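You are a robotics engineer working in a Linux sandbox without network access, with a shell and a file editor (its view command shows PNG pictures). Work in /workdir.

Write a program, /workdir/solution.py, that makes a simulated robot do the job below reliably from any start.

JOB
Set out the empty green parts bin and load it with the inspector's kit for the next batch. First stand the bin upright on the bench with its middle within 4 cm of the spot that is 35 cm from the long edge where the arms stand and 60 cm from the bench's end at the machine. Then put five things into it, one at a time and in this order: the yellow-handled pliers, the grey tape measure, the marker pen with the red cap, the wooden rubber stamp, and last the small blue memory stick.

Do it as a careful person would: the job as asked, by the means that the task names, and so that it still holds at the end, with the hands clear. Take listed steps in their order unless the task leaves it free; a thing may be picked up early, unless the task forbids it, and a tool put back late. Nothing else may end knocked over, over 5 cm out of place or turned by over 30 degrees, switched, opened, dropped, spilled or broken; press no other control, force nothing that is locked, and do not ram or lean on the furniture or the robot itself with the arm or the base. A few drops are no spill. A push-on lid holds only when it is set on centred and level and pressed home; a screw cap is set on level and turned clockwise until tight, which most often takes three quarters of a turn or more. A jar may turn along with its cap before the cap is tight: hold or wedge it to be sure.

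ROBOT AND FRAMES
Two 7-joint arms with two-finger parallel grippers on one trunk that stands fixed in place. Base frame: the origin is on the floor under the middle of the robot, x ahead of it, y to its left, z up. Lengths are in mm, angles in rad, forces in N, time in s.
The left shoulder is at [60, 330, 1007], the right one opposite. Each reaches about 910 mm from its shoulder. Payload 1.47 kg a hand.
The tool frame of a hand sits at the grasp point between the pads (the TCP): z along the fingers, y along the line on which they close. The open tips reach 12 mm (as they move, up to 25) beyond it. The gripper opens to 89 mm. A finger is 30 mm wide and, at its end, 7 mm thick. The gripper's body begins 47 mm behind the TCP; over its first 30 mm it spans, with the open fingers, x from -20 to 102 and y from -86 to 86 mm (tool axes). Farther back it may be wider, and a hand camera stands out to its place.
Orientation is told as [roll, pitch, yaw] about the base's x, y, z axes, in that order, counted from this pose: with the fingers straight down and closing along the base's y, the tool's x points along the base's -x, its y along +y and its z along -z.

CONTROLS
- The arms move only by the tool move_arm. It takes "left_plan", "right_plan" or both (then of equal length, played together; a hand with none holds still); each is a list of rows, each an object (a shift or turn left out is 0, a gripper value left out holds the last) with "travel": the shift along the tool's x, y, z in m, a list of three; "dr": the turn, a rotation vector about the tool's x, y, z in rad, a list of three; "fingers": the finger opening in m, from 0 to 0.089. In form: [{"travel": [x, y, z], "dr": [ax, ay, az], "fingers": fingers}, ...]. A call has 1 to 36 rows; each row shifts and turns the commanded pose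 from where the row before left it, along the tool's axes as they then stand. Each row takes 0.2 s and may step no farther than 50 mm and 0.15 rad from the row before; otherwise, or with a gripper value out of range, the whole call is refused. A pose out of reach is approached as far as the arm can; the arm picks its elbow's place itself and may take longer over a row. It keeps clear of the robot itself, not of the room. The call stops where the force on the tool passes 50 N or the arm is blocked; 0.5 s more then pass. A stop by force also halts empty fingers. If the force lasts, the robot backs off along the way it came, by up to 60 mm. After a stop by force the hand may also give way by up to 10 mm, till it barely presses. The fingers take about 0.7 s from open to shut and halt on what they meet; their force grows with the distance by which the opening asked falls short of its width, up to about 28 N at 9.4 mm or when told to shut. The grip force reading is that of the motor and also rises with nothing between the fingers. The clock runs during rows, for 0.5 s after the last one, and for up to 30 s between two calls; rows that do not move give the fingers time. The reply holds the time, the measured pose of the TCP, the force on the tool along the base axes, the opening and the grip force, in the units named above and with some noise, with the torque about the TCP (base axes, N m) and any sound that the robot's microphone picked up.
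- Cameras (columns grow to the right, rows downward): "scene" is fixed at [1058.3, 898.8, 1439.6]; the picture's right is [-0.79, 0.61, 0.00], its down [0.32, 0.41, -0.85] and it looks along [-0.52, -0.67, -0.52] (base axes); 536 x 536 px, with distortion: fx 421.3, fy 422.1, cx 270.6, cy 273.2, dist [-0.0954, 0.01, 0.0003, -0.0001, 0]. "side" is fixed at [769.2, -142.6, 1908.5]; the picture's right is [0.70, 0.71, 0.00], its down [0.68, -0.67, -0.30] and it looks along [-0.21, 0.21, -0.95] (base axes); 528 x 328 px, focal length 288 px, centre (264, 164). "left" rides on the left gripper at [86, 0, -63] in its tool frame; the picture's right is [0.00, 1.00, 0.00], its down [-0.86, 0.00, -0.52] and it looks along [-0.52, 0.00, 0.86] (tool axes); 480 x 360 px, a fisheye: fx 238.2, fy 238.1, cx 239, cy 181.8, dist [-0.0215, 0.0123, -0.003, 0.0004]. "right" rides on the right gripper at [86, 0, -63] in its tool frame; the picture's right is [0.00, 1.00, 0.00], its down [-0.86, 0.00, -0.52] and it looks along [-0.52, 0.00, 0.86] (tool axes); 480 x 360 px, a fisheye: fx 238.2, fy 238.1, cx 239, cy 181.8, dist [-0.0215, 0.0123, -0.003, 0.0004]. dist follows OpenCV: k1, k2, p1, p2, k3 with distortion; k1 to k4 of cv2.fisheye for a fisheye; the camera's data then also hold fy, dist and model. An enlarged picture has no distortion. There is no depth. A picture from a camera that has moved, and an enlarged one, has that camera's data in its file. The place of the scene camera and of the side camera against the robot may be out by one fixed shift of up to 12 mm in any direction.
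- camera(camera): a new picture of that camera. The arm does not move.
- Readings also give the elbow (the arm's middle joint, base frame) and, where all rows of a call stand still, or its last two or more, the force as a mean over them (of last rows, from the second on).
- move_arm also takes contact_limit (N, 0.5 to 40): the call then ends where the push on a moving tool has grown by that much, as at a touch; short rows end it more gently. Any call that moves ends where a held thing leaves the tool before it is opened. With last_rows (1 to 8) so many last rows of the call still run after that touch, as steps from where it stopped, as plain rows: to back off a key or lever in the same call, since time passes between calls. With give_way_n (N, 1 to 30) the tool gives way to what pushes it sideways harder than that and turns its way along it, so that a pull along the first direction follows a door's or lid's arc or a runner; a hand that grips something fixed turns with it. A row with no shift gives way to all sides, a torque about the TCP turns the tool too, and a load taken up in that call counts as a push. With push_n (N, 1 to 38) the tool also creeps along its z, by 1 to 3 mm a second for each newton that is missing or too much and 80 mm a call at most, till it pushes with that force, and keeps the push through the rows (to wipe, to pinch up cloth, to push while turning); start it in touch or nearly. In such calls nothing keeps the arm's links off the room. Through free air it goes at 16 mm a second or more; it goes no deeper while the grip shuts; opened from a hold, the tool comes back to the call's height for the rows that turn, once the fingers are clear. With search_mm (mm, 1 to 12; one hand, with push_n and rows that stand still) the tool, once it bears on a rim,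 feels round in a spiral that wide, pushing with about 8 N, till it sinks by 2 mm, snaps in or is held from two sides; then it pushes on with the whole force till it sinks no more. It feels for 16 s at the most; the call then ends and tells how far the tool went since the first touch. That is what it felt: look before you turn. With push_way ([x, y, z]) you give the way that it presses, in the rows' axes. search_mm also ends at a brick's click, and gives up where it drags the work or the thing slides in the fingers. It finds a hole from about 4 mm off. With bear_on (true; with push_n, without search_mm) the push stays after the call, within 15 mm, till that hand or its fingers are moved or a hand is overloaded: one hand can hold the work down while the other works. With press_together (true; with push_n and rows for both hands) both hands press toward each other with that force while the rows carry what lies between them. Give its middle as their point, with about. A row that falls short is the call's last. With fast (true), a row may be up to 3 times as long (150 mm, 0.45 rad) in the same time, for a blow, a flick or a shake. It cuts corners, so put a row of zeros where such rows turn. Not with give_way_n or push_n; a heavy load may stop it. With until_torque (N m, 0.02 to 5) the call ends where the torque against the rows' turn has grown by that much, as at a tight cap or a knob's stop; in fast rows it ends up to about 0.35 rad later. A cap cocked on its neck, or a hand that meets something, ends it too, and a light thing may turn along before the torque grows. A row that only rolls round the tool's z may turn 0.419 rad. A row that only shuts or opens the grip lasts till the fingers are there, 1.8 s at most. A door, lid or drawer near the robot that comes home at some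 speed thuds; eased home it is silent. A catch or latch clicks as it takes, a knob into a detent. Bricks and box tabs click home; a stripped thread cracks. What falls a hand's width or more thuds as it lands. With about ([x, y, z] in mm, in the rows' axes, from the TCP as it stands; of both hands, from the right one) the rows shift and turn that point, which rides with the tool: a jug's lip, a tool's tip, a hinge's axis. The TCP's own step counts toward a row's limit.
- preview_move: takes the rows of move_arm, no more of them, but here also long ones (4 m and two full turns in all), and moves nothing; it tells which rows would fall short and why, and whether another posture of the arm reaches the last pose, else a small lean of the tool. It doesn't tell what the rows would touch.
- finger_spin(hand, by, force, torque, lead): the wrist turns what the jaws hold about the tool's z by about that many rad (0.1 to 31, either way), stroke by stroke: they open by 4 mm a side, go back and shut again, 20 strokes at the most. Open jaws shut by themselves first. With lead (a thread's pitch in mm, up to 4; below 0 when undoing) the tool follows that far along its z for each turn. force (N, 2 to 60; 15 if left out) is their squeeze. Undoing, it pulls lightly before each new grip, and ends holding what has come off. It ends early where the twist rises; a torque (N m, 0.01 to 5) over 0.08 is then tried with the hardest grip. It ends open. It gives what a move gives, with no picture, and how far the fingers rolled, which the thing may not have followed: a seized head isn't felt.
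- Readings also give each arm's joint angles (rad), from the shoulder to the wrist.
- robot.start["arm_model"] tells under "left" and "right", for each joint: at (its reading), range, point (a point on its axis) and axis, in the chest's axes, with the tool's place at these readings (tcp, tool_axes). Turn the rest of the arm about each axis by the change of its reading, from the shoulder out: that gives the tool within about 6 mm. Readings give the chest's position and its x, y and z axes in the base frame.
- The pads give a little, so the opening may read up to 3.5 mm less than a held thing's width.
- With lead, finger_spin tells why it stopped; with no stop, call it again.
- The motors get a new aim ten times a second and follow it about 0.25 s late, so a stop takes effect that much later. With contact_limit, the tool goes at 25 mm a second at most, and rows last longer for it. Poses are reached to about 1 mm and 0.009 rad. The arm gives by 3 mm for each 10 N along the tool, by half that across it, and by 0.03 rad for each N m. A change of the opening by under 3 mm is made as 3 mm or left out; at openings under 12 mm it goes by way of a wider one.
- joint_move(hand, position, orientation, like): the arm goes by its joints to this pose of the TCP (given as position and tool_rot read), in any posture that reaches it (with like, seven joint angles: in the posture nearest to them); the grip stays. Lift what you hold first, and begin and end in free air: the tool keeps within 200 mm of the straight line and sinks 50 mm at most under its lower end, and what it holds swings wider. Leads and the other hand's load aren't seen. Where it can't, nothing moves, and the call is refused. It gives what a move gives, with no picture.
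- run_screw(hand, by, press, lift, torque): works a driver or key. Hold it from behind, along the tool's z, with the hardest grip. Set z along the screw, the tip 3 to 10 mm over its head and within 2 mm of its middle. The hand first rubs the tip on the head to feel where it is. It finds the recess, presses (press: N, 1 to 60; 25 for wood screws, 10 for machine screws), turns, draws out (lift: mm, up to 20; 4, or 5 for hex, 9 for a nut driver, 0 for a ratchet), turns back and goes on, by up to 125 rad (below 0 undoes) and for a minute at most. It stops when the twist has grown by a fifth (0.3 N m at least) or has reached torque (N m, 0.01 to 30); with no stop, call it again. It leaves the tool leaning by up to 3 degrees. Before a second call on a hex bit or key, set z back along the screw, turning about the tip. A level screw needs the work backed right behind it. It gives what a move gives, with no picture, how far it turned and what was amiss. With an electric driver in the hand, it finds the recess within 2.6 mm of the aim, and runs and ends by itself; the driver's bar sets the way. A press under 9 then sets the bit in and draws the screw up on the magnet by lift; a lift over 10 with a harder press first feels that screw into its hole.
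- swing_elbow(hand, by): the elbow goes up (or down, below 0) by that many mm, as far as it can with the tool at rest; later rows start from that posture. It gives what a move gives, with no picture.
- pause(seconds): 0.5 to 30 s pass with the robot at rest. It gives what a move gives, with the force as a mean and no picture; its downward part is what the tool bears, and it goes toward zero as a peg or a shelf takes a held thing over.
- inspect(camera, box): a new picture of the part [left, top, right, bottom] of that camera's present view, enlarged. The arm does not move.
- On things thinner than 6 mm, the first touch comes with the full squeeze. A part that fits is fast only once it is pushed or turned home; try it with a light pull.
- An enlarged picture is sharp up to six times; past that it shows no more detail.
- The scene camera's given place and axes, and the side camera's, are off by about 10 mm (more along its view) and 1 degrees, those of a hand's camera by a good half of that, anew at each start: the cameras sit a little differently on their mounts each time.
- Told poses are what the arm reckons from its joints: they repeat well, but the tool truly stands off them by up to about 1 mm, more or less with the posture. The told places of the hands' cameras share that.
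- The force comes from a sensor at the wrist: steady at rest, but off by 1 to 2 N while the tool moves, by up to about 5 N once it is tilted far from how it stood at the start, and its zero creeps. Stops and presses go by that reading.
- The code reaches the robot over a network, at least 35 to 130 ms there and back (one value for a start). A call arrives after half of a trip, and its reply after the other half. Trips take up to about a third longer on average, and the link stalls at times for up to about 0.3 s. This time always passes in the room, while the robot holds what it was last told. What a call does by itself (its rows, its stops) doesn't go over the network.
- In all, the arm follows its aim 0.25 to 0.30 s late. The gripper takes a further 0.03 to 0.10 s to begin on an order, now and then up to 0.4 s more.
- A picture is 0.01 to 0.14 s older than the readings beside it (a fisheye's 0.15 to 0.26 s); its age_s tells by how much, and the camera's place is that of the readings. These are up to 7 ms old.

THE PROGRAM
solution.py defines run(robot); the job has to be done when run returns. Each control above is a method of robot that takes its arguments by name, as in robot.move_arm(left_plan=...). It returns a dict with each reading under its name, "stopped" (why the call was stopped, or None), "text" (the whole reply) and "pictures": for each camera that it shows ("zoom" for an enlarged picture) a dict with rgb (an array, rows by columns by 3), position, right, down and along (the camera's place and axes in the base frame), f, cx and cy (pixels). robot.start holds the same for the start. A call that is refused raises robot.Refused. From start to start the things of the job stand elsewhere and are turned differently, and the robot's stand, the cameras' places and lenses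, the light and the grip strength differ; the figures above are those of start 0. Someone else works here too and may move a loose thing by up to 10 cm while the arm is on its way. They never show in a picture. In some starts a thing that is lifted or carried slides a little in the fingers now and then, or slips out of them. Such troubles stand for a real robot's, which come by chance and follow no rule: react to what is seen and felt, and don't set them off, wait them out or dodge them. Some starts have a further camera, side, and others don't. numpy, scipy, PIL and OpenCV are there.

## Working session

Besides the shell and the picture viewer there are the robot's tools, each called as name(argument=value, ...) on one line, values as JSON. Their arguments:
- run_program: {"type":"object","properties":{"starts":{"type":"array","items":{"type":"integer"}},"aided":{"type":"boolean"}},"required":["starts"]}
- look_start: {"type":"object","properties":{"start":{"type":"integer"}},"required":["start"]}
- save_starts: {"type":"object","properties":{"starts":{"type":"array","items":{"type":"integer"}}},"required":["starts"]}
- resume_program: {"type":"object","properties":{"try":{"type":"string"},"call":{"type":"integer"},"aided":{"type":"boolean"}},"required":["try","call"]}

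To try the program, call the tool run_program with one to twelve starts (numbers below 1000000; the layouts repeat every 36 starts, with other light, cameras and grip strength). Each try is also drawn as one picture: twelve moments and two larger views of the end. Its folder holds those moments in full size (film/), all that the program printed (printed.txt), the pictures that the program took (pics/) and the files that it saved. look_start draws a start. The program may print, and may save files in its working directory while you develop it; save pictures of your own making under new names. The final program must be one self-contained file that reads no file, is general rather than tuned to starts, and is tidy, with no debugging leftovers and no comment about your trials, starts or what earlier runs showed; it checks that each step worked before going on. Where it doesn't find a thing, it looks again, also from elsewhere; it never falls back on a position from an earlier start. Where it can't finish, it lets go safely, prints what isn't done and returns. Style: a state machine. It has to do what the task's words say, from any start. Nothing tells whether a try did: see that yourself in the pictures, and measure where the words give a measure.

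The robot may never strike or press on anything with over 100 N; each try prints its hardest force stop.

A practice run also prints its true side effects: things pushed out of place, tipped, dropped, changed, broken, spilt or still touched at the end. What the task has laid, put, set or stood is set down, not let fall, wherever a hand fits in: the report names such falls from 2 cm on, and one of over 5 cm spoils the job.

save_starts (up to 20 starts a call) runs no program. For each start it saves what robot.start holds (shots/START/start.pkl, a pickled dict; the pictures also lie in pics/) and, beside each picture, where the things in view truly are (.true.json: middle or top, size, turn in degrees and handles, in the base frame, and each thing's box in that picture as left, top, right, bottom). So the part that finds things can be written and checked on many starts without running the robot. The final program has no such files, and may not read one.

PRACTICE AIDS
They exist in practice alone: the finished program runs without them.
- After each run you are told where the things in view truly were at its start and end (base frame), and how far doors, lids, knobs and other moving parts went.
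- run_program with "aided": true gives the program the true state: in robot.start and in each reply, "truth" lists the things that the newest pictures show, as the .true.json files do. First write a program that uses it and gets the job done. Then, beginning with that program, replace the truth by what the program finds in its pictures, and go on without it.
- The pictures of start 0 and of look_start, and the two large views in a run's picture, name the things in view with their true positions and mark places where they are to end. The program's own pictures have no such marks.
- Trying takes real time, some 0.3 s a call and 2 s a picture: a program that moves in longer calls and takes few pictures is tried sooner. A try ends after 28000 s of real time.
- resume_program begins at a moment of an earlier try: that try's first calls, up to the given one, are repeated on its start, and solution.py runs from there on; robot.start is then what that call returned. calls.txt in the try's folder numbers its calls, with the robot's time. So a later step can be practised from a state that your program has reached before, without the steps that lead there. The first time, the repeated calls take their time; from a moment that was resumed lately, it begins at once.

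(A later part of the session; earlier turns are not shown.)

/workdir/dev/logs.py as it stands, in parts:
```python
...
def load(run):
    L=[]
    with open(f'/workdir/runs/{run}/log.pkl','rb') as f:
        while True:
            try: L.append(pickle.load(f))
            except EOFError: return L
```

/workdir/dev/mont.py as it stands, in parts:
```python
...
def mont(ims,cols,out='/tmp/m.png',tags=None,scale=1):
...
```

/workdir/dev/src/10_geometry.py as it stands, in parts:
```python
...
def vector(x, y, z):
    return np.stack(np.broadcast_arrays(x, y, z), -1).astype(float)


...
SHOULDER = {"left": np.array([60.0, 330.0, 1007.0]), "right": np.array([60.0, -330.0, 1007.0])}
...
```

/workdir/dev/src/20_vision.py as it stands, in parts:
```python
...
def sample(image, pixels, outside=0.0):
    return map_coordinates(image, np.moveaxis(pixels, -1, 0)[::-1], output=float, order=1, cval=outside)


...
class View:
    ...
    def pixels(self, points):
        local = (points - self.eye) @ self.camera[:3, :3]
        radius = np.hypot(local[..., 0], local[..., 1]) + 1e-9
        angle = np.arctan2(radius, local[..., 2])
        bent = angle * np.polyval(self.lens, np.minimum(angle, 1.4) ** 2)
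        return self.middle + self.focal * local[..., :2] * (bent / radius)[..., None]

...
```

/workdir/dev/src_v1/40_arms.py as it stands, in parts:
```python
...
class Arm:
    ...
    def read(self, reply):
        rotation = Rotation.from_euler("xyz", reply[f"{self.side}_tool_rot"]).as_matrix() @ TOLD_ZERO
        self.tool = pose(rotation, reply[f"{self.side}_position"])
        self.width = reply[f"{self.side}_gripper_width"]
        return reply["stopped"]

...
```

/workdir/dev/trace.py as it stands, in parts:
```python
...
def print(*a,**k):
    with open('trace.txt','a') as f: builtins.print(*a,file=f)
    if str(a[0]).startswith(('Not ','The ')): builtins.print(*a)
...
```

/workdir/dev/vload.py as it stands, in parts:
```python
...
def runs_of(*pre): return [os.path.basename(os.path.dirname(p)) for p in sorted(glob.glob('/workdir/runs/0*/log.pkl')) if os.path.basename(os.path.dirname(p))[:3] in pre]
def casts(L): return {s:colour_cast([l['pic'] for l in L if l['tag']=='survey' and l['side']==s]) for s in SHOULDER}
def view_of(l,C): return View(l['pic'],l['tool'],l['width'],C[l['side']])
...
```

```bash
cd /workdir/dev; cat src/60_job.py; echo -------; cat aided_eyes.py; echo -------; cat truth.py cam.py; echo ------; cat trace.py; echo -----; cat vload.py vsurvey.py vlook.py vl.sh vrep.py simplan.py logs.py mont.py
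```

```text
# ---------------------------------------------------------------- the state machine

MOST_CARRIES = 12  # tries for each thing
WIDTH_LEEWAY = (-5.0, 6.0)


class State(Enum):
    SURVEY = auto()
    PLAN = auto()
    APPROACH = auto()
    GRASP = auto()
    CARRY = auto()
    SET_DOWN = auto()
    CHECK = auto()
    FINISH = auto()
    DONE = auto()


class CannotFinish(Exception):
    pass


class Job:
    def __init__(self, robot):
        self.robot, self.world = robot, World()
        self.arms = {side: Arm(robot, side) for side in SHOULDER}
        self.eyes = Eyes(robot, self.world, self.arms, self.go)
        self.carry = None
        self.holding = False
        self.reseatings = 0
        self.tries = dict.fromkeys(MODELS, 0)

    @property
    def arm(self):
        return self.arms[self.carry.side]

    def run(self):
        steps = {State.SURVEY: self.survey, State.PLAN: self.plan, State.APPROACH: self.approach,
                 State.GRASP: self.grasp, State.CARRY: self.transport, State.SET_DOWN: self.set_down,
                 State.CHECK: self.check, State.FINISH: self.finish}
        state = State.SURVEY
        while state is not State.DONE:
            state = steps[state]()

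    # ---- what is left to do

    def bin_placed(self):
        bin_, target = self.world.things[BIN], self.world.bin_target()
        off_spot = np.linalg.norm((bin_.centre - self.world.bench.spot)[:2])
        distance, angle = apart(bin_.pose, target.pose)
        return off_spot < SPOT_TOLERANCE - 6 and distance < 10 and angle < 0.15

    def undone(self):
        return [BIN] * (not self.bin_placed()) + [name for name in KIT if not self.world.in_bin(name)]

    # ---- moves

    def go(self, side, end):
        """Take a hand, with what it holds, over the things to a pose; the other arm makes room first."""
        other = self.arms["left" if side == "right" else "right"]
        self.park(other)
        return self.travel(self.arms[side], end)

    def travel(self, arm, end):
        points, without, step = arm.points, (), FREE_STEP
        if self.holding and arm is self.arm:
            name = self.carry.thing.name
            without = self.world.riding_with(name)
            points, step = np.vstack([points, place(self.carry.hold, MODELS[name].points)]), LOADED_STEP
        path = route(arm.side, arm.tool, end, points, self.world.obstacles(without), self.world.bench.top)
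        if path[-1][2, 3] < end[2, 3] + 1 or place(end, points)[:, 2].min() > self.world.bench.top + 60:
            path.append(within_reach(arm.side, end))
        return arm.arrive(path, step)

    def park(self, arm):
        if np.linalg.norm(arm.tool[:3, 3] - PARKED[arm.side]) > 30:
            self.travel(arm, tool_pose(arm.side, PARKED[arm.side], np.zeros(3), 0.0))

    def still_held(self):
        low, high = WIDTH_LEEWAY
        width = self.carry.grip.width
        return max(width + low, 1.0) < self.arm.width < width + high

    def let_go(self):
        self.arm.open_to(self.arm.width + RELEASE_GAP + 2)
        self.holding = False
        self.withdraw()

    def withdraw(self):
        """Rise from a thing with a light hand."""
        if self.arm.rise(HOVER, contact_limit=2 * TOUCH):
            self.arm.open_to(self.arm.width + RELEASE_GAP)
            self.arm.rise(HOVER, contact_limit=6 * TOUCH)

    # ---- states

    def survey(self):
        self.eyes.survey()
        self.world.choose_loader()
        return State.PLAN

    def plan(self):
        undone = self.undone()
        if not undone:
            return State.FINISH
        name = undone[0]
        self.tries[name] += 1
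        if self.tries[name] > MOST_CARRIES:
            raise CannotFinish(f"too many tries with the {name}")
        self.carry = choose_carry(self.world, name)
        if self.carry is None:
            raise CannotFinish(f"no clear way to carry the {name}")
        self.reseatings = 0
        return State.APPROACH

    def approach(self):
        carry, name = self.carry, self.carry.thing.name
        self.park(self.arms["left" if carry.side == "right" else "right"])
        if not self.go(carry.side, raised(carry.pick, HOVER)):
            return State.CHECK
        self.arm.open_to(FULL_OPEN)
        seen = self.eyes.look(carry.side, name)
        if seen is None:
            return State.CHECK
        distance, angle = apart(seen.pose, carry.thing.pose)
        if seen.rest is not carry.thing.rest or distance > 10 or angle > 0.12:
            return State.PLAN
        self.carry = replace(carry, thing=seen)
        return State.GRASP

    def grasp(self):
        arm, carry = self.arm, self.carry
        arm.open_to(approach_opening(carry.grip))
        arm.arrive([within_reach(arm.side, raised(carry.pick, HOVER))])
        pick, flat = carry.pick, carry.grip.low < 4
        # Flat things are taken just over the top, which the tips feel for first.
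        tips_high = place(pick, arm.points)[:, 2].min() - self.world.bench.top if flat else 0.0
        touched = arm.lower(raised(pick, -tips_high), 4.0 * flat, TOUCH)
        if arm.tool[2, 3] > pick[2, 3] - tips_high + 5:
            self.world.shunned.append(pick)
            self.withdraw()
            return State.CHECK
        arm.move([raised(arm.tool, max(tips_high, 1.0)) if touched else pick])
        arm.open_to(0)
        if not self.still_held():
            arm.open_to(approach_opening(carry.grip))
            self.withdraw()
            return State.CHECK
        self.holding = True
        return State.CARRY

    def transport(self):
        carry = self.carry
        stopped = self.arm.rise(20)
        arrived = not stopped and self.travel(self.arm, carry.put)
        if not self.still_held():
            return self.lost()
        if not arrived:
            raise CannotFinish(f"the arm was stopped with the {carry.thing.name} in hand")
        return State.SET_DOWN

    def lost(self):
        print(f"The {self.carry.thing.name} slipped out of the fingers.")
        self.holding = False
        self.withdraw()
        return State.CHECK

    def set_down(self):
        arm, carry = self.arm, self.carry
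        into_bin = carry.final and carry.thing.name != BIN
        self.eyes.look_in_hand(carry)
        arm.lower(carry.put, 24 if into_bin else 10, carry.thing.model.weight + 2)
        if not self.still_held():
            return self.lost()
        early = arm.tool[2, 3] - carry.put[2, 3]
        if into_bin and early > 20 and self.reseatings < 4:
            self.reseatings += 1
            self.world.shunned.append(carry.put)
            self.carry = Planner(self.world, carry.thing).to_seat(carry.grip, carry.hold)
            return State.CARRY
        arm.move([raised(arm.tool, -0.7)])
        self.world.update(settled(carry.thing, arm.tool @ carry.hold, self.world.bench.top + BIN_WALL * into_bin))
        self.let_go()
        return State.CHECK

    def check(self):
        """See where the thing last handled is now, and the bin too once it is being loaded."""
        name = self.carry.thing.name
        self.arm.open_to(FULL_OPEN)
        if not (self.eyes.look(self.carry.side, name) or self.eyes.search(name)):
            raise CannotFinish(f"the {name} can't be found")
        if name != BIN and self.world.in_bin(name):
            self.eyes.look(self.carry.side, BIN)
        return State.PLAN

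    def finish(self):
        for arm in self.arms.values():
            self.park(arm)
        return State.DONE


def settled(thing, let_go_at, support):
    """A thing as it will rest after it is let go in this pose."""
    model = thing.model
    return Thing(thing.name, model.rests[0], model.resting(model.rests[0], *let_go_at[:2, 3], heading(let_go_at[:3, 0]), support))


def run(robot):
    job = Job(robot)
    try:
        job.run()
    except CannotFinish as trouble:
        print(f"Not finished: {trouble}.")
-------
def gaze(side, target, distance, spin, tilt):
    """A tool pose from which the hand's camera looks at the target."""
    rotation = turn(Z, heading(target - SHOULDER[side]) + spin) @ FINGERS_DOWN @ turn(Y, tilt)
    axis = rotation @ turn(Y, -CAMERA_LEAN) @ Z
    return within_reach(side, pose(rotation, target - distance * axis - rotation @ CAMERA_PLACE))

LOOKOUT = {"left": np.array([720.0, 210.0, 740.0]), "right": np.array([640.0, -240.0, 740.0])}
GAZES = ((-1.9, 0.1), (1.9, 0.1), (0.0, 1.0), (0.0, 0.54))
import pickle
class Eyes:
    def __init__(s, robot, world, arms, go):
        s.robot, s.world, s.arms, s.go = robot, world, arms, go; s.log=[]; s.truth={}
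        for c,p in robot.start['pictures'].items(): s.note('start',c,p,robot.start,None)
    def note(s,tag,side,pic,r,name):
        for t in r.get('truth',[]): s.truth[t['name']]=t
        a=s.arms.get(side)
        rec=dict(tag=tag,side=side,pic=pic,truth=dict(s.truth),fresh=[t['name'] for t in r.get('truth',[])],name=name,tool=a.tool if a else None,width=a.width if a else None,
                 believed={k:(MODELS[k].rests.index(t.rest) if False else [i for i,q in enumerate(MODELS[k].rests) if q is t.rest][0],t.pose) for k,t in s.world.things.items()},loaded=set(s.world.loaded),hold=getattr(s,'hold',None))
        with open('log.pkl','ab') as f: pickle.dump(rec,f)
    def shot(s,side,tag,name=None,box=None):
        r=s.robot.camera(camera=side) if box is None else s.robot.inspect(camera=side,box=box)
        pic=list(r['pictures'].values())[0]; s.note(tag,side,pic,r,name); return pic,r
    def thing(s,name):
        t=s.truth[name]; th=truth_thing(t)
        if t['tilt']>12: print('   truth',t)
        th.pose[2,3]+=max(0,t['foot_top_z'][0]-720)*(t['foot_top_z'][0]>721.5)
        return th
    def survey(s):
        s.world.bench=Bench(720.,np.array([470.,-620,720]),0.)
        for side in ('right','left'):
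            for spin,tilt in GAZES:
                ok=s.go(side,gaze(side,LOOKOUT[side],430,spin,tilt)); s.arms[side].settle(); s.shot(side,'survey')
        s.world.bench=truth_bench(s.truth['robot bench'])
        for k in MODELS: s.world.update(s.thing(k))
    def look(s,side,name):
        s.arms[side].settle(); pic,r=s.shot(side,'look',name)
        if name not in [t['name'] for t in r['truth']]: print('   not in view',name); return None
        th=s.thing(name)
        uv=project(pic,th.points); c=(uv.min(0)+uv.max(0))/2; h=max((uv.max(0)-uv.min(0)).max()/2*1.3+10,40)
        box=[int(max(c[0]-h,0)),int(max(c[1]-h,0)),int(min(c[0]+h,480)),int(min(c[1]+h,360))]
        s.shot(side,'zoom',name,box)
        d=apart(th.pose,s.world.things[name].pose); print('   look',name,'moved %.1f %.2f'%d,np.round(th.centre),'tilt',s.truth[name]['tilt'])
        s.world.update(th); return th
    def look_in_hand(s,carry):
        side,name=carry.side,carry.thing.name; s.arms[side].settle(); s.hold=carry.hold; pic,r=s.shot(side,'held',name); s.hold=None
        if name not in [t['name'] for t in r['truth']]: print('   held not in view'); return
        t=s.truth[name]; tool=s.arms[side].tool; exp=tool@carry.hold; c=np.array(t['centre'],float)
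        if name==PLIERS: exp=exp@pose(position=(0,-8,0))
        print('   in hand',name,'shift(tool axes)',np.round(tool[:3,:3].T@(c-exp[:3,3]),1),'tilt',t['tilt'],'expected',round(np.degrees(np.arccos(exp[2,2]))),'yaw',t['yaw'],round(np.degrees(heading(exp[:3,0]))))
    def search(s,name):
        s.shot('scene','search',name); th=s.thing(name); s.world.update(th); return th
-------
def truth_thing(t,top=720.):
    m=FORMS[t['name']][0]; yaw=np.radians(t['yaw']+(90 if t['name']==BIN else 0))
    c=np.array(t['centre'],float)
    if t['name']==PLIERS: c=c+level(yaw+np.pi/2)*8*(1 if t['tilt']<90 else -1)
    if t['name']==STICK: c=c-level(yaw)*6.5
    return Thing(m,m.resting(c[0],c[1],yaw,top))
def truth_bench(t):
    return Bench(720.,np.array([t['top'][0]-160-350,t['top'][1]-85-600,720.]),0.)
def truth_world(n):
    import json,glob
    w=World()
    for f in sorted(glob.glob(f'/workdir/shots/{n}/pics/*.true.json')):
        for t in json.load(open(f))['things']:
            if t['name']=='robot bench': w.bench=truth_bench(t)
            elif t['name'] in FORMS: w.things[t['name']]=truth_thing(t)
    w.choose_loader(); return w
import numpy as np,cv2
def project(c,P):
    P=np.asarray(P,float); D=P-c['position']
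    x,y,z=D@c['right'],D@c['down'],D@c['along']
    m=c.get('model'); fy=c.get('fy',c['f'])
    if m=='fisheye':
        r=np.hypot(x,y)+1e-9; t=np.arctan2(r,z); k=c['dist']; t2=t*t
        td=t*(1+t2*(k[0]+t2*(k[1]+t2*(k[2]+t2*k[3])))); a,b=x/r*td,y/r*td
    else:
        z=np.maximum(z,1e-3);a,b=x/z,y/z
        if m=='radial':
            k1,k2,p1,p2,k3=c['dist']; r2=a*a+b*b; g=1+r2*(k1+r2*(k2+r2*k3))
            a,b=a*g+2*p1*a*b+p2*(r2+2*a*a),b*g+p1*(r2+2*b*b)+2*p2*a*b
    return np.stack([c['f']*a+c['cx'],fy*b+c['cy']],-1)
def rays(c,uv):
    uv=np.asarray(uv,float); sh=uv.shape[:-1]; uv=uv.reshape(-1,1,2)
    K=np.array([[c['f'],0,c['cx']],[0,c.get('fy',c['f']),c['cy']],[0,0,1.]])
    m=c.get('model')
    if m=='fisheye': n=cv2.fisheye.undistortPoints(uv,K,np.array(c['dist'],float))
    else: n=cv2.undistortPoints(uv,K,np.array(c['dist'],float) if m else None)
    n=n.reshape(-1,2); d=n[:,:1]*c['right']+n[:,1:]*c['down']+c['along']
    return (d/np.linalg.norm(d,axis=1,keepdims=True)).reshape(*sh,3)
def onplane(c,uv,z):
    d=rays(c,uv); return c['position']+d*((z-c['position'][2])/d[...,2:3])
def plane_view(c,o,ex,ey,xr,yr,res):
    xs=np.arange(xr[0],xr[1],res);ys=np.arange(yr[0],yr[1],res)
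    P=o+xs[None,:,None]*ex+ys[:,None,None]*ey
    uv=project(c,P).astype(np.float32)
    return cv2.remap(c['rgb'],uv[...,0],uv[...,1],cv2.INTER_CUBIC)
def grid(im,xr,yr,res,step=20):
    im=im.copy();ov=im.copy()
    for x in range(int(np.ceil(xr[0]/step))*step,int(xr[1]),step):
        u=int(round((x-xr[0])/res));cv2.line(ov,(u,0),(u,im.shape[0]),(255,0,255),1);cv2.putText(im,str(x),(u+1,10),0,0.35,(255,255,0),1);cv2.putText(ov,str(x),(u+1,10),0,0.35,(255,255,0),1)
    for y in range(int(np.ceil(yr[0]/step))*step,int(yr[1]),step):
        v=int(round((y-yr[0])/res));cv2.line(ov,(0,v),(im.shape[1],v),(255,0,255),1);cv2.putText(im,str(y),(0,v-1),0,0.35,(255,255,0),1);cv2.putText(ov,str(y),(0,v-1),0,0.35,(255,255,0),1)
    return cv2.addWeighted(im,0.65,ov,0.35,0)
def gamma(im,g=0.5): return (255*(im/255.)**g).astype(np.uint8)
------
def _trace():
    import functools,time
    for n in ('survey','plan','approach','grasp','transport','set_down','check','finish'):
        f=getattr(Job,n)
        def g(self,f=f,n=n):
            t0=time.process_time(); r=f(self); c=self.carry; x=''
            if c is not None:
                a=self.arm
                if n=='plan' and r is State.APPROACH: x=f"{c.thing.name} {c.side} w{c.grip.width} final={c.final} cost {c.cost:.1f} from {np.round(c.thing.centre)} to {np.round(c.end[:3,3])}"
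                if n=='grasp': x=f"width {a.width} off {np.round(a.tool[:3,3]-c.pick[:3,3],1)}"
                if n=='transport': x=f"width {a.width} off {np.round(a.tool[:3,3]-c.put[:3,3],1)}"
            if x or n not in('approach','check'): print(f"[{_CLK[0]:.0f}s #{_CLK[1]}] {n}->{r.name} {x} cpu{time.process_time()-t0:.1f}")
            return r
        setattr(Job,n,g)
    rd=Arm.read
    def read(self,reply):
        s=rd(self,reply); _CLK[0]=reply['clock']; self.last=reply
        with open('joints.txt','a') as f: builtins.print(_CLK[1],self.side,np.round(self.tool[:3,3]),'spin %.2f'%lean_and_spin(self.side,self.tool)[1],'lean',np.round(lean_and_spin(self.side,self.tool)[0],2),reply[self.side+'_joint angles'],file=f)
        if s: print('   stop',self.side,np.round(self.tool[:3,3],1),s[:70],reply[self.side+'_ft_force'])
        if 'ound' in reply['text']: print('   SOUND',[l for l in reply['text'].splitlines() if 'ound' in l])
        return s
    Arm.read=read
    lg=Job.let_go
    def let_go(self):
        print('   let go at',np.round(self.arm.tool[:3,3]-self.carry.put[:3,3],1),'w',self.arm.width); lg(self)
    Job.let_go=let_go
    ar=Arm.arrive
    def arrive(self,path,*a):
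        ok=ar(self,path,*a)
        if not ok: print('   NOT ARRIVED',np.round(path[-1][:3,3]),np.round(apart(self.tool,path[-1]),2),self.last[self.side+'_joint angles'],self.last['text'][:200])
        return ok
    Arm.arrive=arrive
_CLK=[0,0]; _trace()
class _Count:
    def __init__(s,r): s._r=r
    def __getattr__(s,k):
        v=getattr(s._r,k)
        if callable(v) and k!='Refused':
            def f(*a,**kw): _CLK[1]+=1; return v(*a,**kw)
            return f
        return v
_run=run
def run(robot): _run(_Count(robot))
import builtins
def print(*a,**k):
    with open('trace.txt','a') as f: builtins.print(*a,file=f)
    if str(a[0]).startswith(('Not ','The ')): builtins.print(*a)
np.set_printoptions(suppress=True)
-----
import sys,glob,os,time,pickle
from copy import copy
for f in('src/10_geometry','src/20_vision','src/22_survey','src/25_world','src/30_planner','truth'): exec(compile(open(f'/workdir/dev/{f}.py').read(),f,'exec'))
from logs import load,mont
np.set_printoptions(suppress=True,linewidth=170,precision=2)
def runs_of(*pre): return [os.path.basename(os.path.dirname(p)) for p in sorted(glob.glob('/workdir/runs/0*/log.pkl')) if os.path.basename(os.path.dirname(p))[:3] in pre]
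def casts(L): return {s:colour_cast([l['pic'] for l in L if l['tag']=='survey' and l['side']==s]) for s in SHOULDER}
def view_of(l,C): return View(l['pic'],l['tool'],l['width'],C[l['side']])
PAL={'red':(255,0,0),'wood':(255,140,0),'yellow':(255,255,0),'green':(0,200,0),'blue':(0,80,255),'dark':(255,0,255)}
def paint(v,rgb):
    im=(rgb*.6).astype(np.uint8)
    for c,k in PAL.items(): im[v.mask(c)]=k
    cs,_=cv2.findContours(v.blind.astype(np.uint8),cv2.RETR_LIST,cv2.CHAIN_APPROX_NONE); cv2.drawContours(im,cs,-1,(0,255,255),1)
    return im
exec(open('vload.py').read())
def err(th,t):
    tr=truth_thing(t); d=th.centre-tr.centre; a=wrap(th.yaw-tr.yaw)
    if th.name in(TAPE,STAMP,STICK): a=wrap(2*a)/2
    if th.name==STICK: d=min((d,d-13*level(tr.yaw)),key=np.linalg.norm) if t['tilt']>90 else d
    return d,a
def line(k,sc,th,t):
    d,a=err(th,t); return f"{k.split()[-1][:4]} {sc:.2f} f{FORMS[k].index(th.form)} ({d[0]:4.1f},{d[1]:4.1f},{np.degrees(a):3.0f})"
if __name__=='__main__':
  for r in sys.argv[1:]:
    L=load(r); C=casts(L); S=[l for l in L if l['tag']=='survey']; V={s:[view_of(l,C) for l in S if l['side']==s] for s in SHOULDER}; T=S[-1]['truth']; b=truth_bench(T['robot bench'])
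    found=[]; out=[]; t0=time.time()
    for k in FORMS: sc,th=find(k,V['left']+V['right'],b,found); found.append(th)
    t1=time.time(); M,dz=calibrate(V,found); t2=time.time(); b.top+=dz
    W=[v.remounted(M[s]) for s in V for v in V[s]]; again=[]
    for th in found:
        k=th.name; sc,th=find(k,W,b,[o for o in found if o is not th]); out.append(line(k,sc,th,T[k])); again.append(th)
    pickle.dump((M,b.top),open(f'/tmp/cal_{r}.pkl','wb'))
    print(r[-7:],f'{dz:4.1f}','|'.join(out),f'{t1-t0:.0f} {t2-t1:.0f}',flush=True)
__name__='x'; exec(open('vsurvey.py').read())
def overlay(v,rgb,th,others,size=200):
    s=Sighting(th,v,v.hiding(th,others)); px=v.pixels(th.points); c=(px.min(0)+px.max(0))/2; h=np.ptp(px,axis=0).max()*.7; k=size/2/h
    M=np.array([[k,0,size/2-c[0]*k],[0,k,size/2-c[1]*k]]); im=cv2.warpAffine(rgb,M,(size,size),flags=cv2.INTER_CUBIC)
    im=(255*(im/255.)**.7).astype(np.uint8)
    m=cv2.warpAffine(v.mask(COLOUR[th.name]).astype(np.uint8)*255,M,(size,size))>127
    cv2.drawContours(im,cv2.findContours(m.astype(np.uint8),cv2.RETR_LIST,cv2.CHAIN_APPROX_NONE)[0],-1,(0,255,255),1)
    for p in (v.pixels(place(th.pose,s.edge_points()))-c)*k+size/2: cv2.circle(im,tuple(int(round(x)) for x in p),1,(255,0,255),-1)
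    return im
def truth_all(l):
    out={}
    for k in FORMS:
        t=l['truth'][k]; th=truth_thing(t); th.pose[2,3]+=max(0,t['foot_top_z'][0]-720)*(t['foot_top_z'][0]>721.5); out[k]=th
    return out
res=[]
for r in sys.argv[2:]:
    L=load(r); C=casts(L); M,top=pickle.load(open(f'/tmp/cal_{r}.pkl','rb')); b=truth_bench(L[0]['truth'].get('robot bench') or L[11]['truth']['robot bench']); b.top=top; last=None
    for i,l in enumerate(L):
        k=l['name']
        if l['tag']!='look' or k not in l['fresh'] or l['truth'][k]['centre'][2]<700: continue
        key=(k,tuple(l['truth'][k]['centre']),tuple(l['tool'][:3,3].round(-1)))
        if key==last: continue
        last=key; v=view_of(l,C).remounted(M[l['side']]); T=truth_all(l); others=[T[o] for o in T if o!=k]
        inbin=k!=BIN and (np.abs(place(np.linalg.inv(T[BIN].pose),T[k].centre[None])[0,:2])<BIN_FOOT).all()
        bb=replace(b,top=b.top+T[k].points[:,2].min()-720)
        sc,th=find(k,[v],bb,others)
        if th is None: res.append(dict(r=r,i=i,k=k,inbin=inbin,sc=0,d=np.ones(3)*99,a=0,f=0,im=l['pic']['rgb'][::2,::2],tilt=0)); continue
        d,a=err(th,l['truth'][k]); res.append(dict(r=r,i=i,k=k,inbin=inbin,sc=sc,d=turn(Z,-T[k].yaw)@d,a=a,f=FORMS[k].index(th.form),im=overlay(v,l['pic']['rgb'],th,others),tilt=l['truth'][k]['tilt']))
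pickle.dump(res,open(sys.argv[1],'wb'))
export OMP_NUM_THREADS=1; cd /workdir/dev
R=($(python -c "
exec(open('vload.py').read()); print(*runs_of(*'${1:-007 008 011}'.split()))")); n=$((${#R[@]}*5/9))
python vlook.py /tmp/l1.pkl ${R[@]:0:$n} & python vlook.py /tmp/l2.pkl ${R[@]:$n}; wait
exec(open('vload.py').read())
res=pickle.load(open('/tmp/l1.pkl','rb'))+pickle.load(open('/tmp/l2.pkl','rb'))
bad=[]
for k in FORMS:
  for inbin in(False,True):
    R=[x for x in res if x['k']==k and x['inbin']==inbin]
    if not R: continue
    D=np.array([[*x['d'][:2],np.degrees(x['a'])] for x in R]); sc=np.array([x['sc'] for x in R]); ok=(np.hypot(D[:,0],D[:,1])<6)&(abs(D[:,2])<6)&np.array([x['f']==0 for x in R])
    print(k,inbin,len(R),'bad',(~ok).sum(),'mean',D[ok].mean(0),'sd',D[ok].std(0),'score',np.percentile(sc,[0,10,50]))
    bad+=[x for x,o in zip(R,ok) if not o]
if len(sys.argv)>1: bad=[x for k in FORMS for x in [y for y in res if y['k']==k and not y['inbin']][::5][:7]]
print(len(bad)); bad=bad[:42]
for x in bad: cv2.putText(x['im'],f"{x['sc']:.2f} f{x['f']} {x['d'][0]:.0f},{x['d'][1]:.0f},{np.degrees(x['a']):.0f} t{x['tilt']}",(3,195),0,.45,(255,255,0),1)
mont([x['im'] for x in bad],7,tags=[f"{x['r'][:3]}_{x['r'][9:]}:{x['i']}" for x in bad])
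import sys,time
for f in('src/10_geometry','src/25_world','src/30_planner','truth'): exec(open(f'/workdir/dev/{f}.py').read())
def desc(c):
    if c is None: return 'NONE'
    return f"{c.thing.name.split()[-1][:4]}{'>' if c.final else '~'}{c.side[0]}{c.grip.width:.0f}c{c.cost:.0f}"+('' if c.final else f"@{c.end[0,3]:.0f},{c.end[1,3]:.0f}")
def settle(c):
    m=FORMS[c.thing.name][0]; low=place(c.end,m.points)[:,2].min()
    return Thing(m,m.resting(*c.end[:2,3],heading(c.end[:3,0]),low))
def sim(w,tag):
    t0=time.time(); out=[f'{tag} {w.loader[0]}']
    for k in (BIN,)+KIT:
        for i in range(7):
            c=choose_carry(w,k); out.append(desc(c))
            if c is None:
                out.append('('+k+')'); w.update(w.bin_target()) if k==BIN else w.loaded.add(k)
                break
            w.update(settle(c))
            if c.final: break
        else: out.append('LOOP')
    print(*out,f'{time.time()-t0:.0f}s',flush=True)
if __name__=='__main__':
  for n in map(int,sys.argv[1:]): sim(truth_world(n),n)
import pickle,sys,glob
sys.path.insert(0,'/workdir/dev')
from mont import mont
def load(run):
    L=[]
    with open(f'/workdir/runs/{run}/log.pkl','rb') as f:
        while True:
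            try: L.append(pickle.load(f))
            except EOFError: return L
import cv2,numpy as np,pickle,sys
def mont(ims,cols,out='/tmp/m.png',tags=None,scale=1):
    ims=[np.ascontiguousarray(i) for i in ims]
    if scale!=1: ims=[cv2.resize(i,None,fx=scale,fy=scale,interpolation=cv2.INTER_AREA if scale<1 else cv2.INTER_CUBIC) for i in ims]
    H=max(i.shape[0] for i in ims);W=max(i.shape[1] for i in ims)
    o=np.zeros((H*((len(ims)+cols-1)//cols),W*cols,3),np.uint8)
    for k,i in enumerate(ims):
        i=i.copy()
        if tags: cv2.putText(i,str(tags[k]),(5,18),0,0.55,(255,255,0),2)
        o[k//cols*H:k//cols*H+i.shape[0],k%cols*W:k%cols*W+i.shape[1]]=i
    cv2.imwrite(out,o[:,:,::-1])
if __name__=='__main__':
    L=pickle.load(open(sys.argv[1],'rb')); tags=sys.argv[3:]
    L=[l for l in L if not tags or l['tag'] in tags]
    mont([l['pic']['rgb'] for l in L],int(sys.argv[2]),tags=[l['tag'] for l in L])
```

View /workdir/start0/pics/000_scene.png

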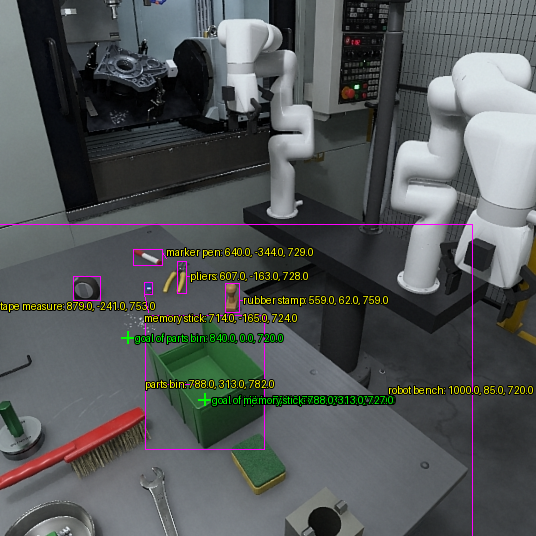

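```bash
cd /workdir/dev; ls ../runs; ls ../shots | wc -l; cat > /tmp/a.py <<'E'
exec(open('/workdir/dev/vload.py').read())
r=runs_of('011')[0]; print(r)
L=load(r)
S=[l for l in L if l['tag'] in('survey','start')]
mont([l['pic']['rgb'] for l in S if l['side'] in SHOULDER],4,tags=[l['tag']+l['side'] for l in S if l['side'] in SHOULDER],scale=.8)
for l in S:
    if l['side'] in SHOULDER: print(l['tag'],l['side'],l['tool'][:3,3],l['pic']['position'],l['pic']['along'])
print(S[-1]['truth'].keys()); print(S[-1]['truth']['robot bench'])
E
python /tmp/a.py
```

```text
003_start0
004_start0
005_start0
006_start0
007_start0
008_start1
008_start14
008_start19
008_start2
008_start21
008_start25
008_start27
008_start28
008_start3
008_start32
008_start34
008_start8
009_start3
010_start12
010_start4
011_start38
011_start44
011_start50
011_start55
011_start57
011_start61
011_start64
011_start70
012_start44
36Traceback (most recent call last):
  File "/tmp/a.py", line 1, in <module>
    exec(open('/workdir/dev/vload.py').read())
    ~~~~^^^^^^^^^^^^^^^^^^^^^^^^^^^^^^^^^^^^^^
  File "<string>", line 4, in <module>
ModuleNotFoundError: No module named 'logs'
```

```bash
cd /workdir/dev; python - <<'E'
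exec(open('/workdir/dev/vload.py').read())
r=runs_of('011')[0]; print(r)
L=load(r)
S=[l for l in L if l['tag'] in('survey','start')]
mont([l['pic']['rgb'] for l in S if l['side'] in SHOULDER],4,tags=[l['tag']+l['side'] for l in S if l['side'] in SHOULDER],scale=.8)
for l in S:
    if l['side'] in SHOULDER: print(l['tag'],l['side'],l['tool'][:3,3],l['pic']['position'],l['pic']['along'])
print(S[-1]['truth'].keys()); print(S[-1]['truth']['robot bench'])
E
```

```text
011_start38
start right [ 360.2 -154.5 1143.8] [ 273.8 -153.8 1206.6] [ 0.52 -0.   -0.86]
start left [ 331.8  624.3 1056.8] [ 245.7  623.6 1120. ] [ 0.52 -0.   -0.86]
survey right [ 621.8 -342.7 1057.8] [ 608.6 -420.2 1129.5] [ 0.07  0.42 -0.91]
survey right [ 591.6 -147.6 1058. ] [ 554.3  -76.7 1129.1] [ 0.2  -0.38 -0.9 ]
survey right [ 458.6 -267.9 1019.4] [ 452.3 -268.2 1125.7] [ 0.43  0.07 -0.9 ]
survey right [ 599.3 -247.  1071.6] [ 640.1 -240.9 1170.2] [ 0.  0. -1.]
survey left [ 668.4  118.7 1058. ] [ 629.8   48.5 1129.5] [ 0.21  0.37 -0.9 ]
survey left [ 703.9  313.5 1057.6] [ 692.3  391.4 1129.1] [ 0.06 -0.43 -0.9 ]
survey left [ 539.1  243.  1019.3] [ 533.1  243.1 1126.3] [ 0.43 -0.08 -0.9 ]
survey left [ 679.4  217.1 1071.5] [ 720.2  209.1 1170.5] [-0. -0. -1.]
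dict_keys(['parts bin', 'robot bench', 'pliers', 'tape measure', 'marker pen', 'rubber stamp', 'memory stick', 'sponge', 'chip brush'])
{'name': 'robot bench', 'top': [1000.0, 135.0, 720.0], 'size': [480.0, 1340.0], 'yaw': 180.0}
```

View /tmp/m.png

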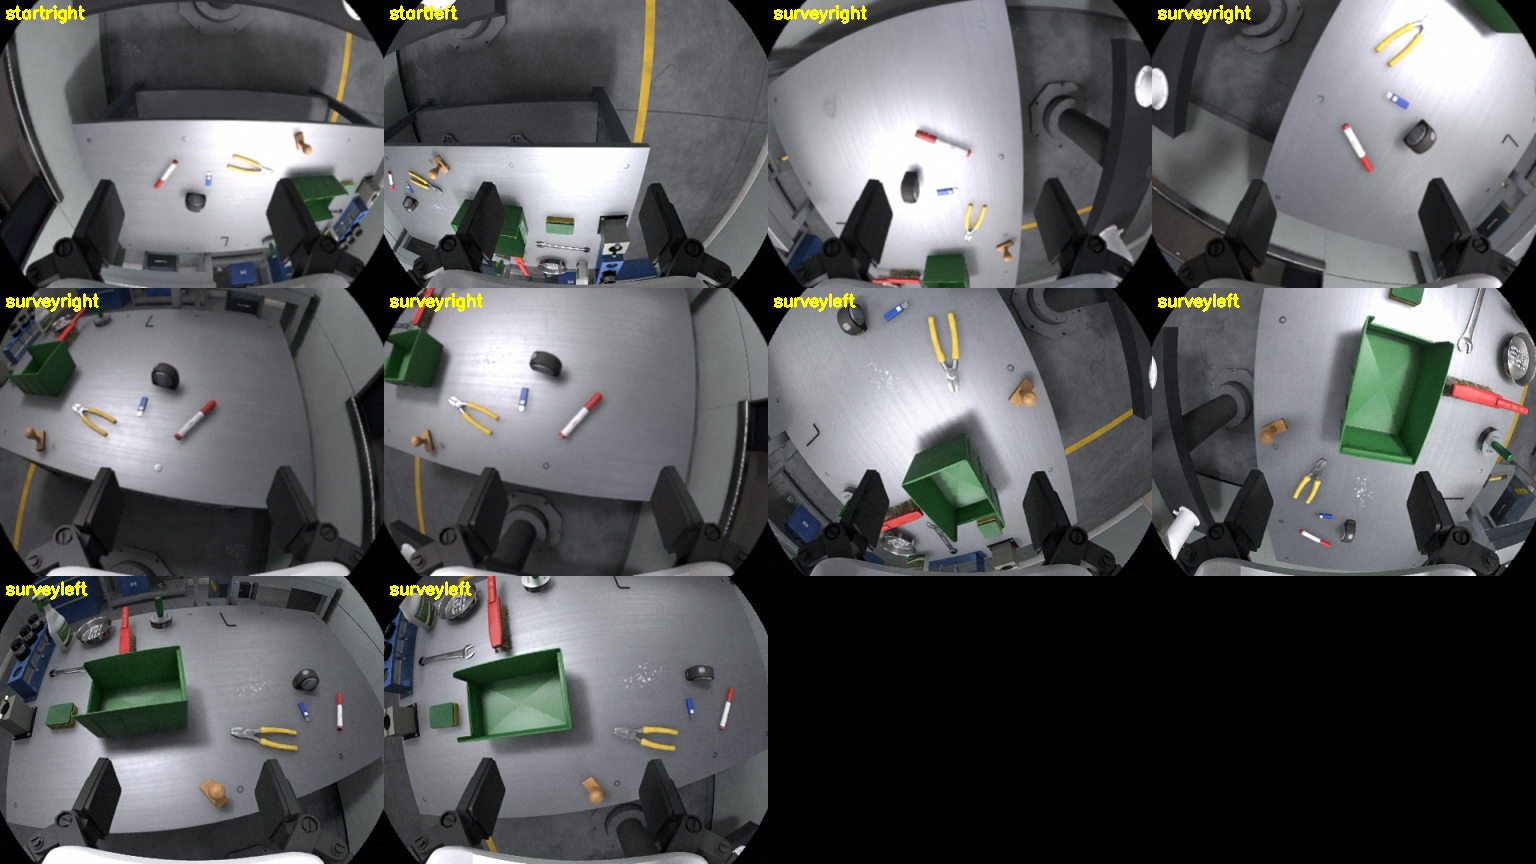

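```bash
cd /workdir/dev; python - <<'E'
exec(open('/workdir/dev/vload.py').read())
ims=[];tags=[]
for r in runs_of('011')[:3]:
    L=load(r); C=casts(L)
    S=[l for l in L if l['tag'] in('survey','start') and l['side']=='right']
    xs,ys=np.arange(300,1100,3.),np.arange(-850,0,3.)
    P=vector(xs[:,None],ys[None],720)
    for l in S:
        v=view_of(l,C); px=v.pixels(P).astype(np.float32)
        im=cv2.remap(l['pic']['rgb'],px[...,0],px[...,1],cv2.INTER_LINEAR); im[sample(v.blind,px,1)>0]//=3
        ims.append((255*(im/255)**.7).astype(np.uint8)); tags.append(r[4:]+l['tag'])
mont(ims,5,tags=tags)
E
```

```text
(no output)
```

View /tmp/m.png

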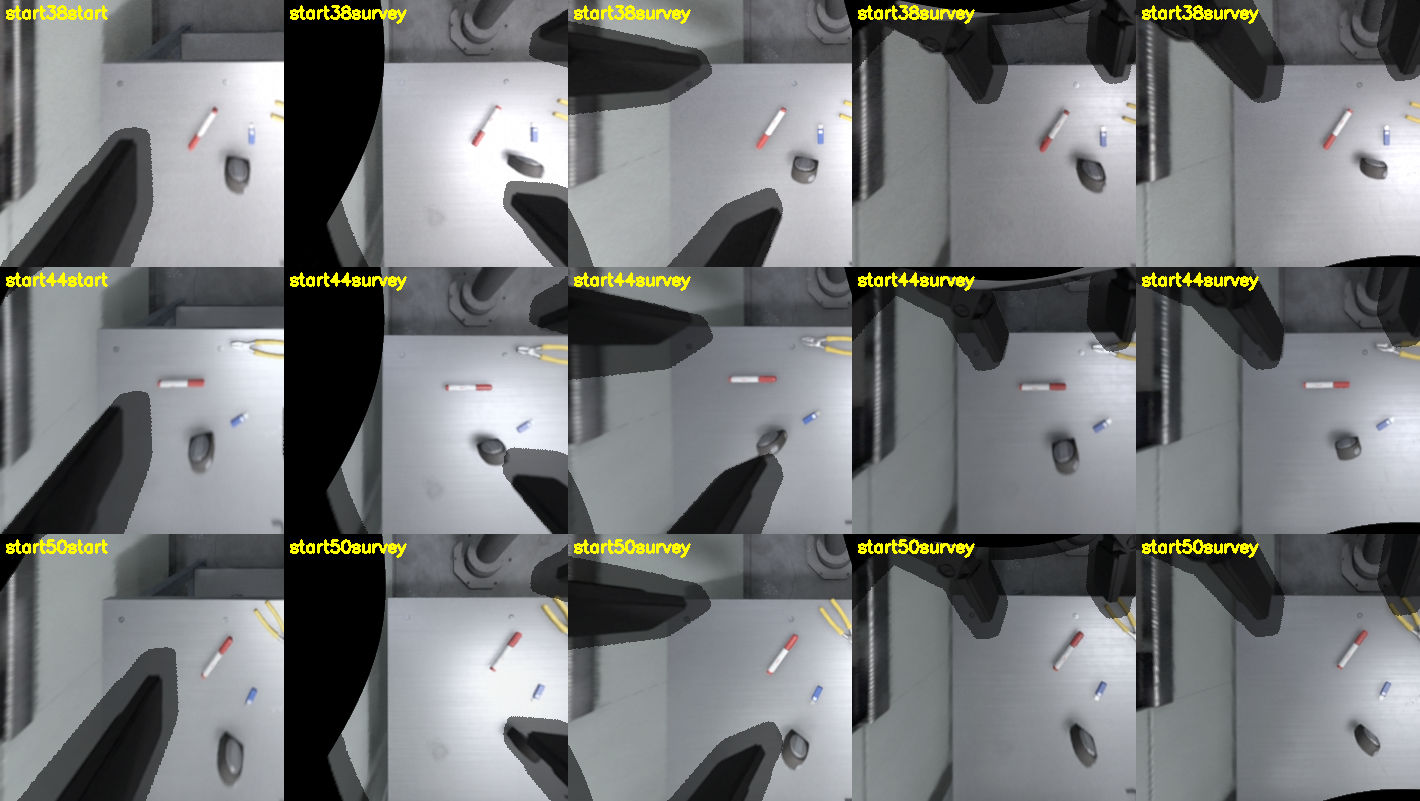

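```bash
cd /workdir/dev; cat e6.py; ls ../runs/012_start44; cat ../runs/012_start44/printed.txt | head -60; python - <<'E'
import pickle,numpy as np
s=pickle.load(open('/workdir/shots/0/start.pkl','rb'))
for side in('left','right'):
    m=s['arm_model'][side]; print(side,[j['range'] for j in m['joints']] if 'joints' in m else m)
import glob
for n in range(0,36,3):
    s=pickle.load(open(f'/workdir/shots/{n}/start.pkl','rb')); print(n,s['left_position'],s['left_joint angles'],s['right_position'],s['right_joint angles'],s['right_tool_rot'])
E
```

```text
def run(robot):
    job=Job(robot); w=job.world; e=job.eyes; arm=job.arms['right']
    w.bench=Bench(720.,np.array([470.,-620,720]),0.)
    def tr(n):
        r=robot.camera(camera='right'); 
        for t in r['truth']: e.truth[t['name']]=t
        return e.truth[n]
    for k in MODELS:
        if k in e.truth: w.update(e.thing(k))
    big=robot.start['right_position'][1]<-200
    for n,g,pitch in ((PLIERS,Grip((-10,0,0),Y,50,1,0),.55 if big else .36),(PEN,Grip((0,0,0),Y,17,2,0),.9 if big else .6),(STICK,Grip((-6,0,0),Y,18,1,0),1.0)):
        m=MODELS[n]; th=e.thing(n); w.update(th)
        cands=[holds(m,m.rests[0],g,np.array(f),np.array(0.),np.array(.6)) for f in(0,np.pi)]
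        h=min(cands,key=lambda h:abs(lean_and_spin('right',th.pose@np.linalg.inv(h))[1]))
        pick=th.pose@np.linalg.inv(h); job.holding=False
        arm.open_to(g.width+22); job.go('right',raised(pick,70)); arm.lower(pick,0,3); arm.open_to(0); arm.rise(70)
        t=tr(n); exp=arm.tool@h; print(n,arm.width,'d',(exp[:3,:3].T@(np.array(t['centre'])-exp[:3,3])).round(1),'yaw',t['yaw'],np.degrees(th.yaw))
        put=pick@pose(turn(Y,-pitch)); put=raised(put,720-place(put@h,m.points)[:,2].min())
        arm.move([raised(put,30)]); arm.lower(put,5,1.5); t=tr(n); print('  release',t['centre'],t['tilt'],t['foot_top_z'])
        arm.open_to(arm.width+8); arm.settle(); arm.rise(70); t=tr(n); print('  after',t['centre'],t['tilt'])
calls.txt
film
film.png
joints.txt
log.pkl
pics
printed.txt
solution.py
trace.txt
Not finished: the arm was stopped with the parts bin in hand.
left {'at': [-0.51452, 0.12933, -0.21502, 1.69053, 0.0281, 1.32505, 2.40716], 'range': [[-3.05433, 3.05433], [-2.02458, 2.05949], [-3.05433, 3.05433], [-0.05236, 3.15905], [-3.05433, 3.05433], [-1.65806, 3.10669], [-3.05433, 3.05433]], 'point': [[60.0, 330.0, 0.0], [60.0, 330.0, 0.0], [92.9, 348.6, 290.6], [131.7, 383.4, 283.9], [393.6, 617.1, 275.6], [393.6, 617.1, 275.6], [450.0, 668.0, 178.6]], 'axis': [[0.0, 0.0, -1.0], [-0.492, 0.8706, 0.0], [-0.1123, -0.0635, -0.9916], [-0.665, 0.7464, 0.0275], [-0.7197, -0.6502, 0.2436], [-0.6703, 0.7421, 0.0002], [0.0003, 0.0, 1.0]], 'slides': [False, False, False, False, False, False, False], 'tcp': [450.0, 668.0, 28.8], 'tool_axes': [[-1.0, -0.0003, 0.0003], [-0.0003, 1.0, 0.0], [-0.0003, 0.0, -1.0]]}
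right {'at': [1.00566, -0.39183, -0.33615, 1.85825, -0.12654, 1.65475, -2.45899], 'range': [[-3.05433, 3.05433], [-2.02458, 2.05949], [-3.05433, 3.05433], [-0.05236, 3.15905], [-3.05433, 3.05433], [-1.65806, 3.10669], [-3.05433, 3.05433]], 'point': [[60.0, -330.0, 0.0], [60.0, -330.0, 0.0], [0.1, -424.5, 270.8], [39.2, -395.1, 289.7], [305.2, -191.5, 395.0], [305.2, -191.5, 395.0], [364.2, -143.5, 298.0]], 'axis': [[0.0, 0.0, 1.0], [-0.8445, 0.5355, 0.0], [-0.2045, -0.3226, 0.9242], [-0.634, 0.763, 0.126], [0.7732, 0.6286, 0.0838], [-0.6308, 0.7759, 0.0003], [-0.0002, 0.0002, -1.0]], 'slides': [False, False, False, False, False, False, False], 'tcp': [364.2, -143.5, 148.2], 'tool_axes': [[-1.0, 0.0, 0.0002], [0.0, 1.0, 0.0002], [-0.0002, 0.0002, -1.0]]}
0 [450.2, 667.9, 1035.8] [-0.515, 0.129, -0.215, 1.691, 0.028, 1.325, 2.407] [363.9, -143.6, 1155.1] [1.005, -0.393, -0.337, 1.859, -0.126, 1.655, -2.459] [0.0, 0.0, 0.0]
3 [385.1, 564.2, 1158.4] [-0.728, -0.218, 0.086, 1.719, 0.019, 1.641, 2.499] [403.2, -227.3, 1104.1] [1.367, -0.62, -0.749, 2.014, -0.405, 1.606, -2.435] [0.002, 0.001, -0.002]
6 [355.1, 600.6, 1162.3] [-0.648, -0.215, -0.079, 1.705, -0.017, 1.649, 2.414] [360.9, -152.7, 1085.4] [1.019, -0.475, -0.37, 2.117, -0.168, 1.473, -2.438] [0.0, 0.0, -0.002]
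9 [449.7, 668.4, 1035.9] [-0.33, 0.138, -0.417, 1.689, 0.058, 1.326, 2.384] [366.8, -136.2, 1161.4] [1.012, -0.363, -0.337, 1.819, -0.119, 1.667, -2.457] [0.0, 0.0, 0.0]
12 [463.9, 651.0, 1096.5] [-0.412, 0.147, -0.29, 1.499, 0.042, 1.503, 2.44] [350.6, -174.6, 1155.7] [1.129, -0.513, -0.428, 1.92, -0.208, 1.695, -2.416] [-0.002, 0.002, 0.0]
15 [353.6, 601.2, 1117.6] [-0.744, -0.251, -0.003, 1.871, 0.0, 1.522, 2.395] [356.9, -162.2, 1138.9] [1.131, -0.492, -0.433, 1.958, -0.201, 1.635, -2.41] [0.0, 0.0, 0.0]
18 [453.3, 664.1, 1035.8] [-0.311, 0.138, -0.426, 1.689, 0.059, 1.326, 2.395] [357.9, -159.8, 1096.4] [1.002, -0.489, -0.358, 2.096, -0.168, 1.51, -2.447] [-0.002, 0.0, -0.002]
21 [460.7, 655.5, 1129.0] [-0.534, 0.169, -0.171, 1.372, 0.028, 1.604, 2.44] [394.5, -241.9, 1091.2] [1.333, -0.686, -0.733, 2.087, -0.438, 1.599, -2.429] [0.0, 0.0, 0.0]
24 [356.6, 599.2, 1142.0] [-0.623, -0.234, -0.096, 1.782, -0.021, 1.592, 2.426] [354.4, -166.0, 1099.4] [0.993, -0.511, -0.354, 2.105, -0.169, 1.522, -2.452] [0.0, 0.0, -0.001]
27 [331.4, 624.5, 1147.1] [-0.759, -0.229, -0.056, 1.763, -0.014, 1.606, 2.327] [379.7, -95.8, 1110.6] [0.817, -0.272, -0.154, 1.908, -0.042, 1.503, -2.47] [0.0, 0.0, 0.0]
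30 [381.9, 568.3, 1057.4] [-0.703, -0.269, 0.056, 2.058, 0.016, 1.351, 2.491] [323.4, -221.4, 1146.3] [1.115, -0.698, -0.422, 2.051, -0.271, 1.738, -2.402] [0.0, 0.0, -0.003]
33 [371.4, 124.1, 1089.1] [0.929, -0.372, -0.278, 2.044, -0.099, 1.456, -2.461] [399.9, -233.1, 1082.3] [1.347, -0.658, -0.752, 2.096, -0.431, 1.559, -2.426] [0.0, 0.0, 0.0]
```

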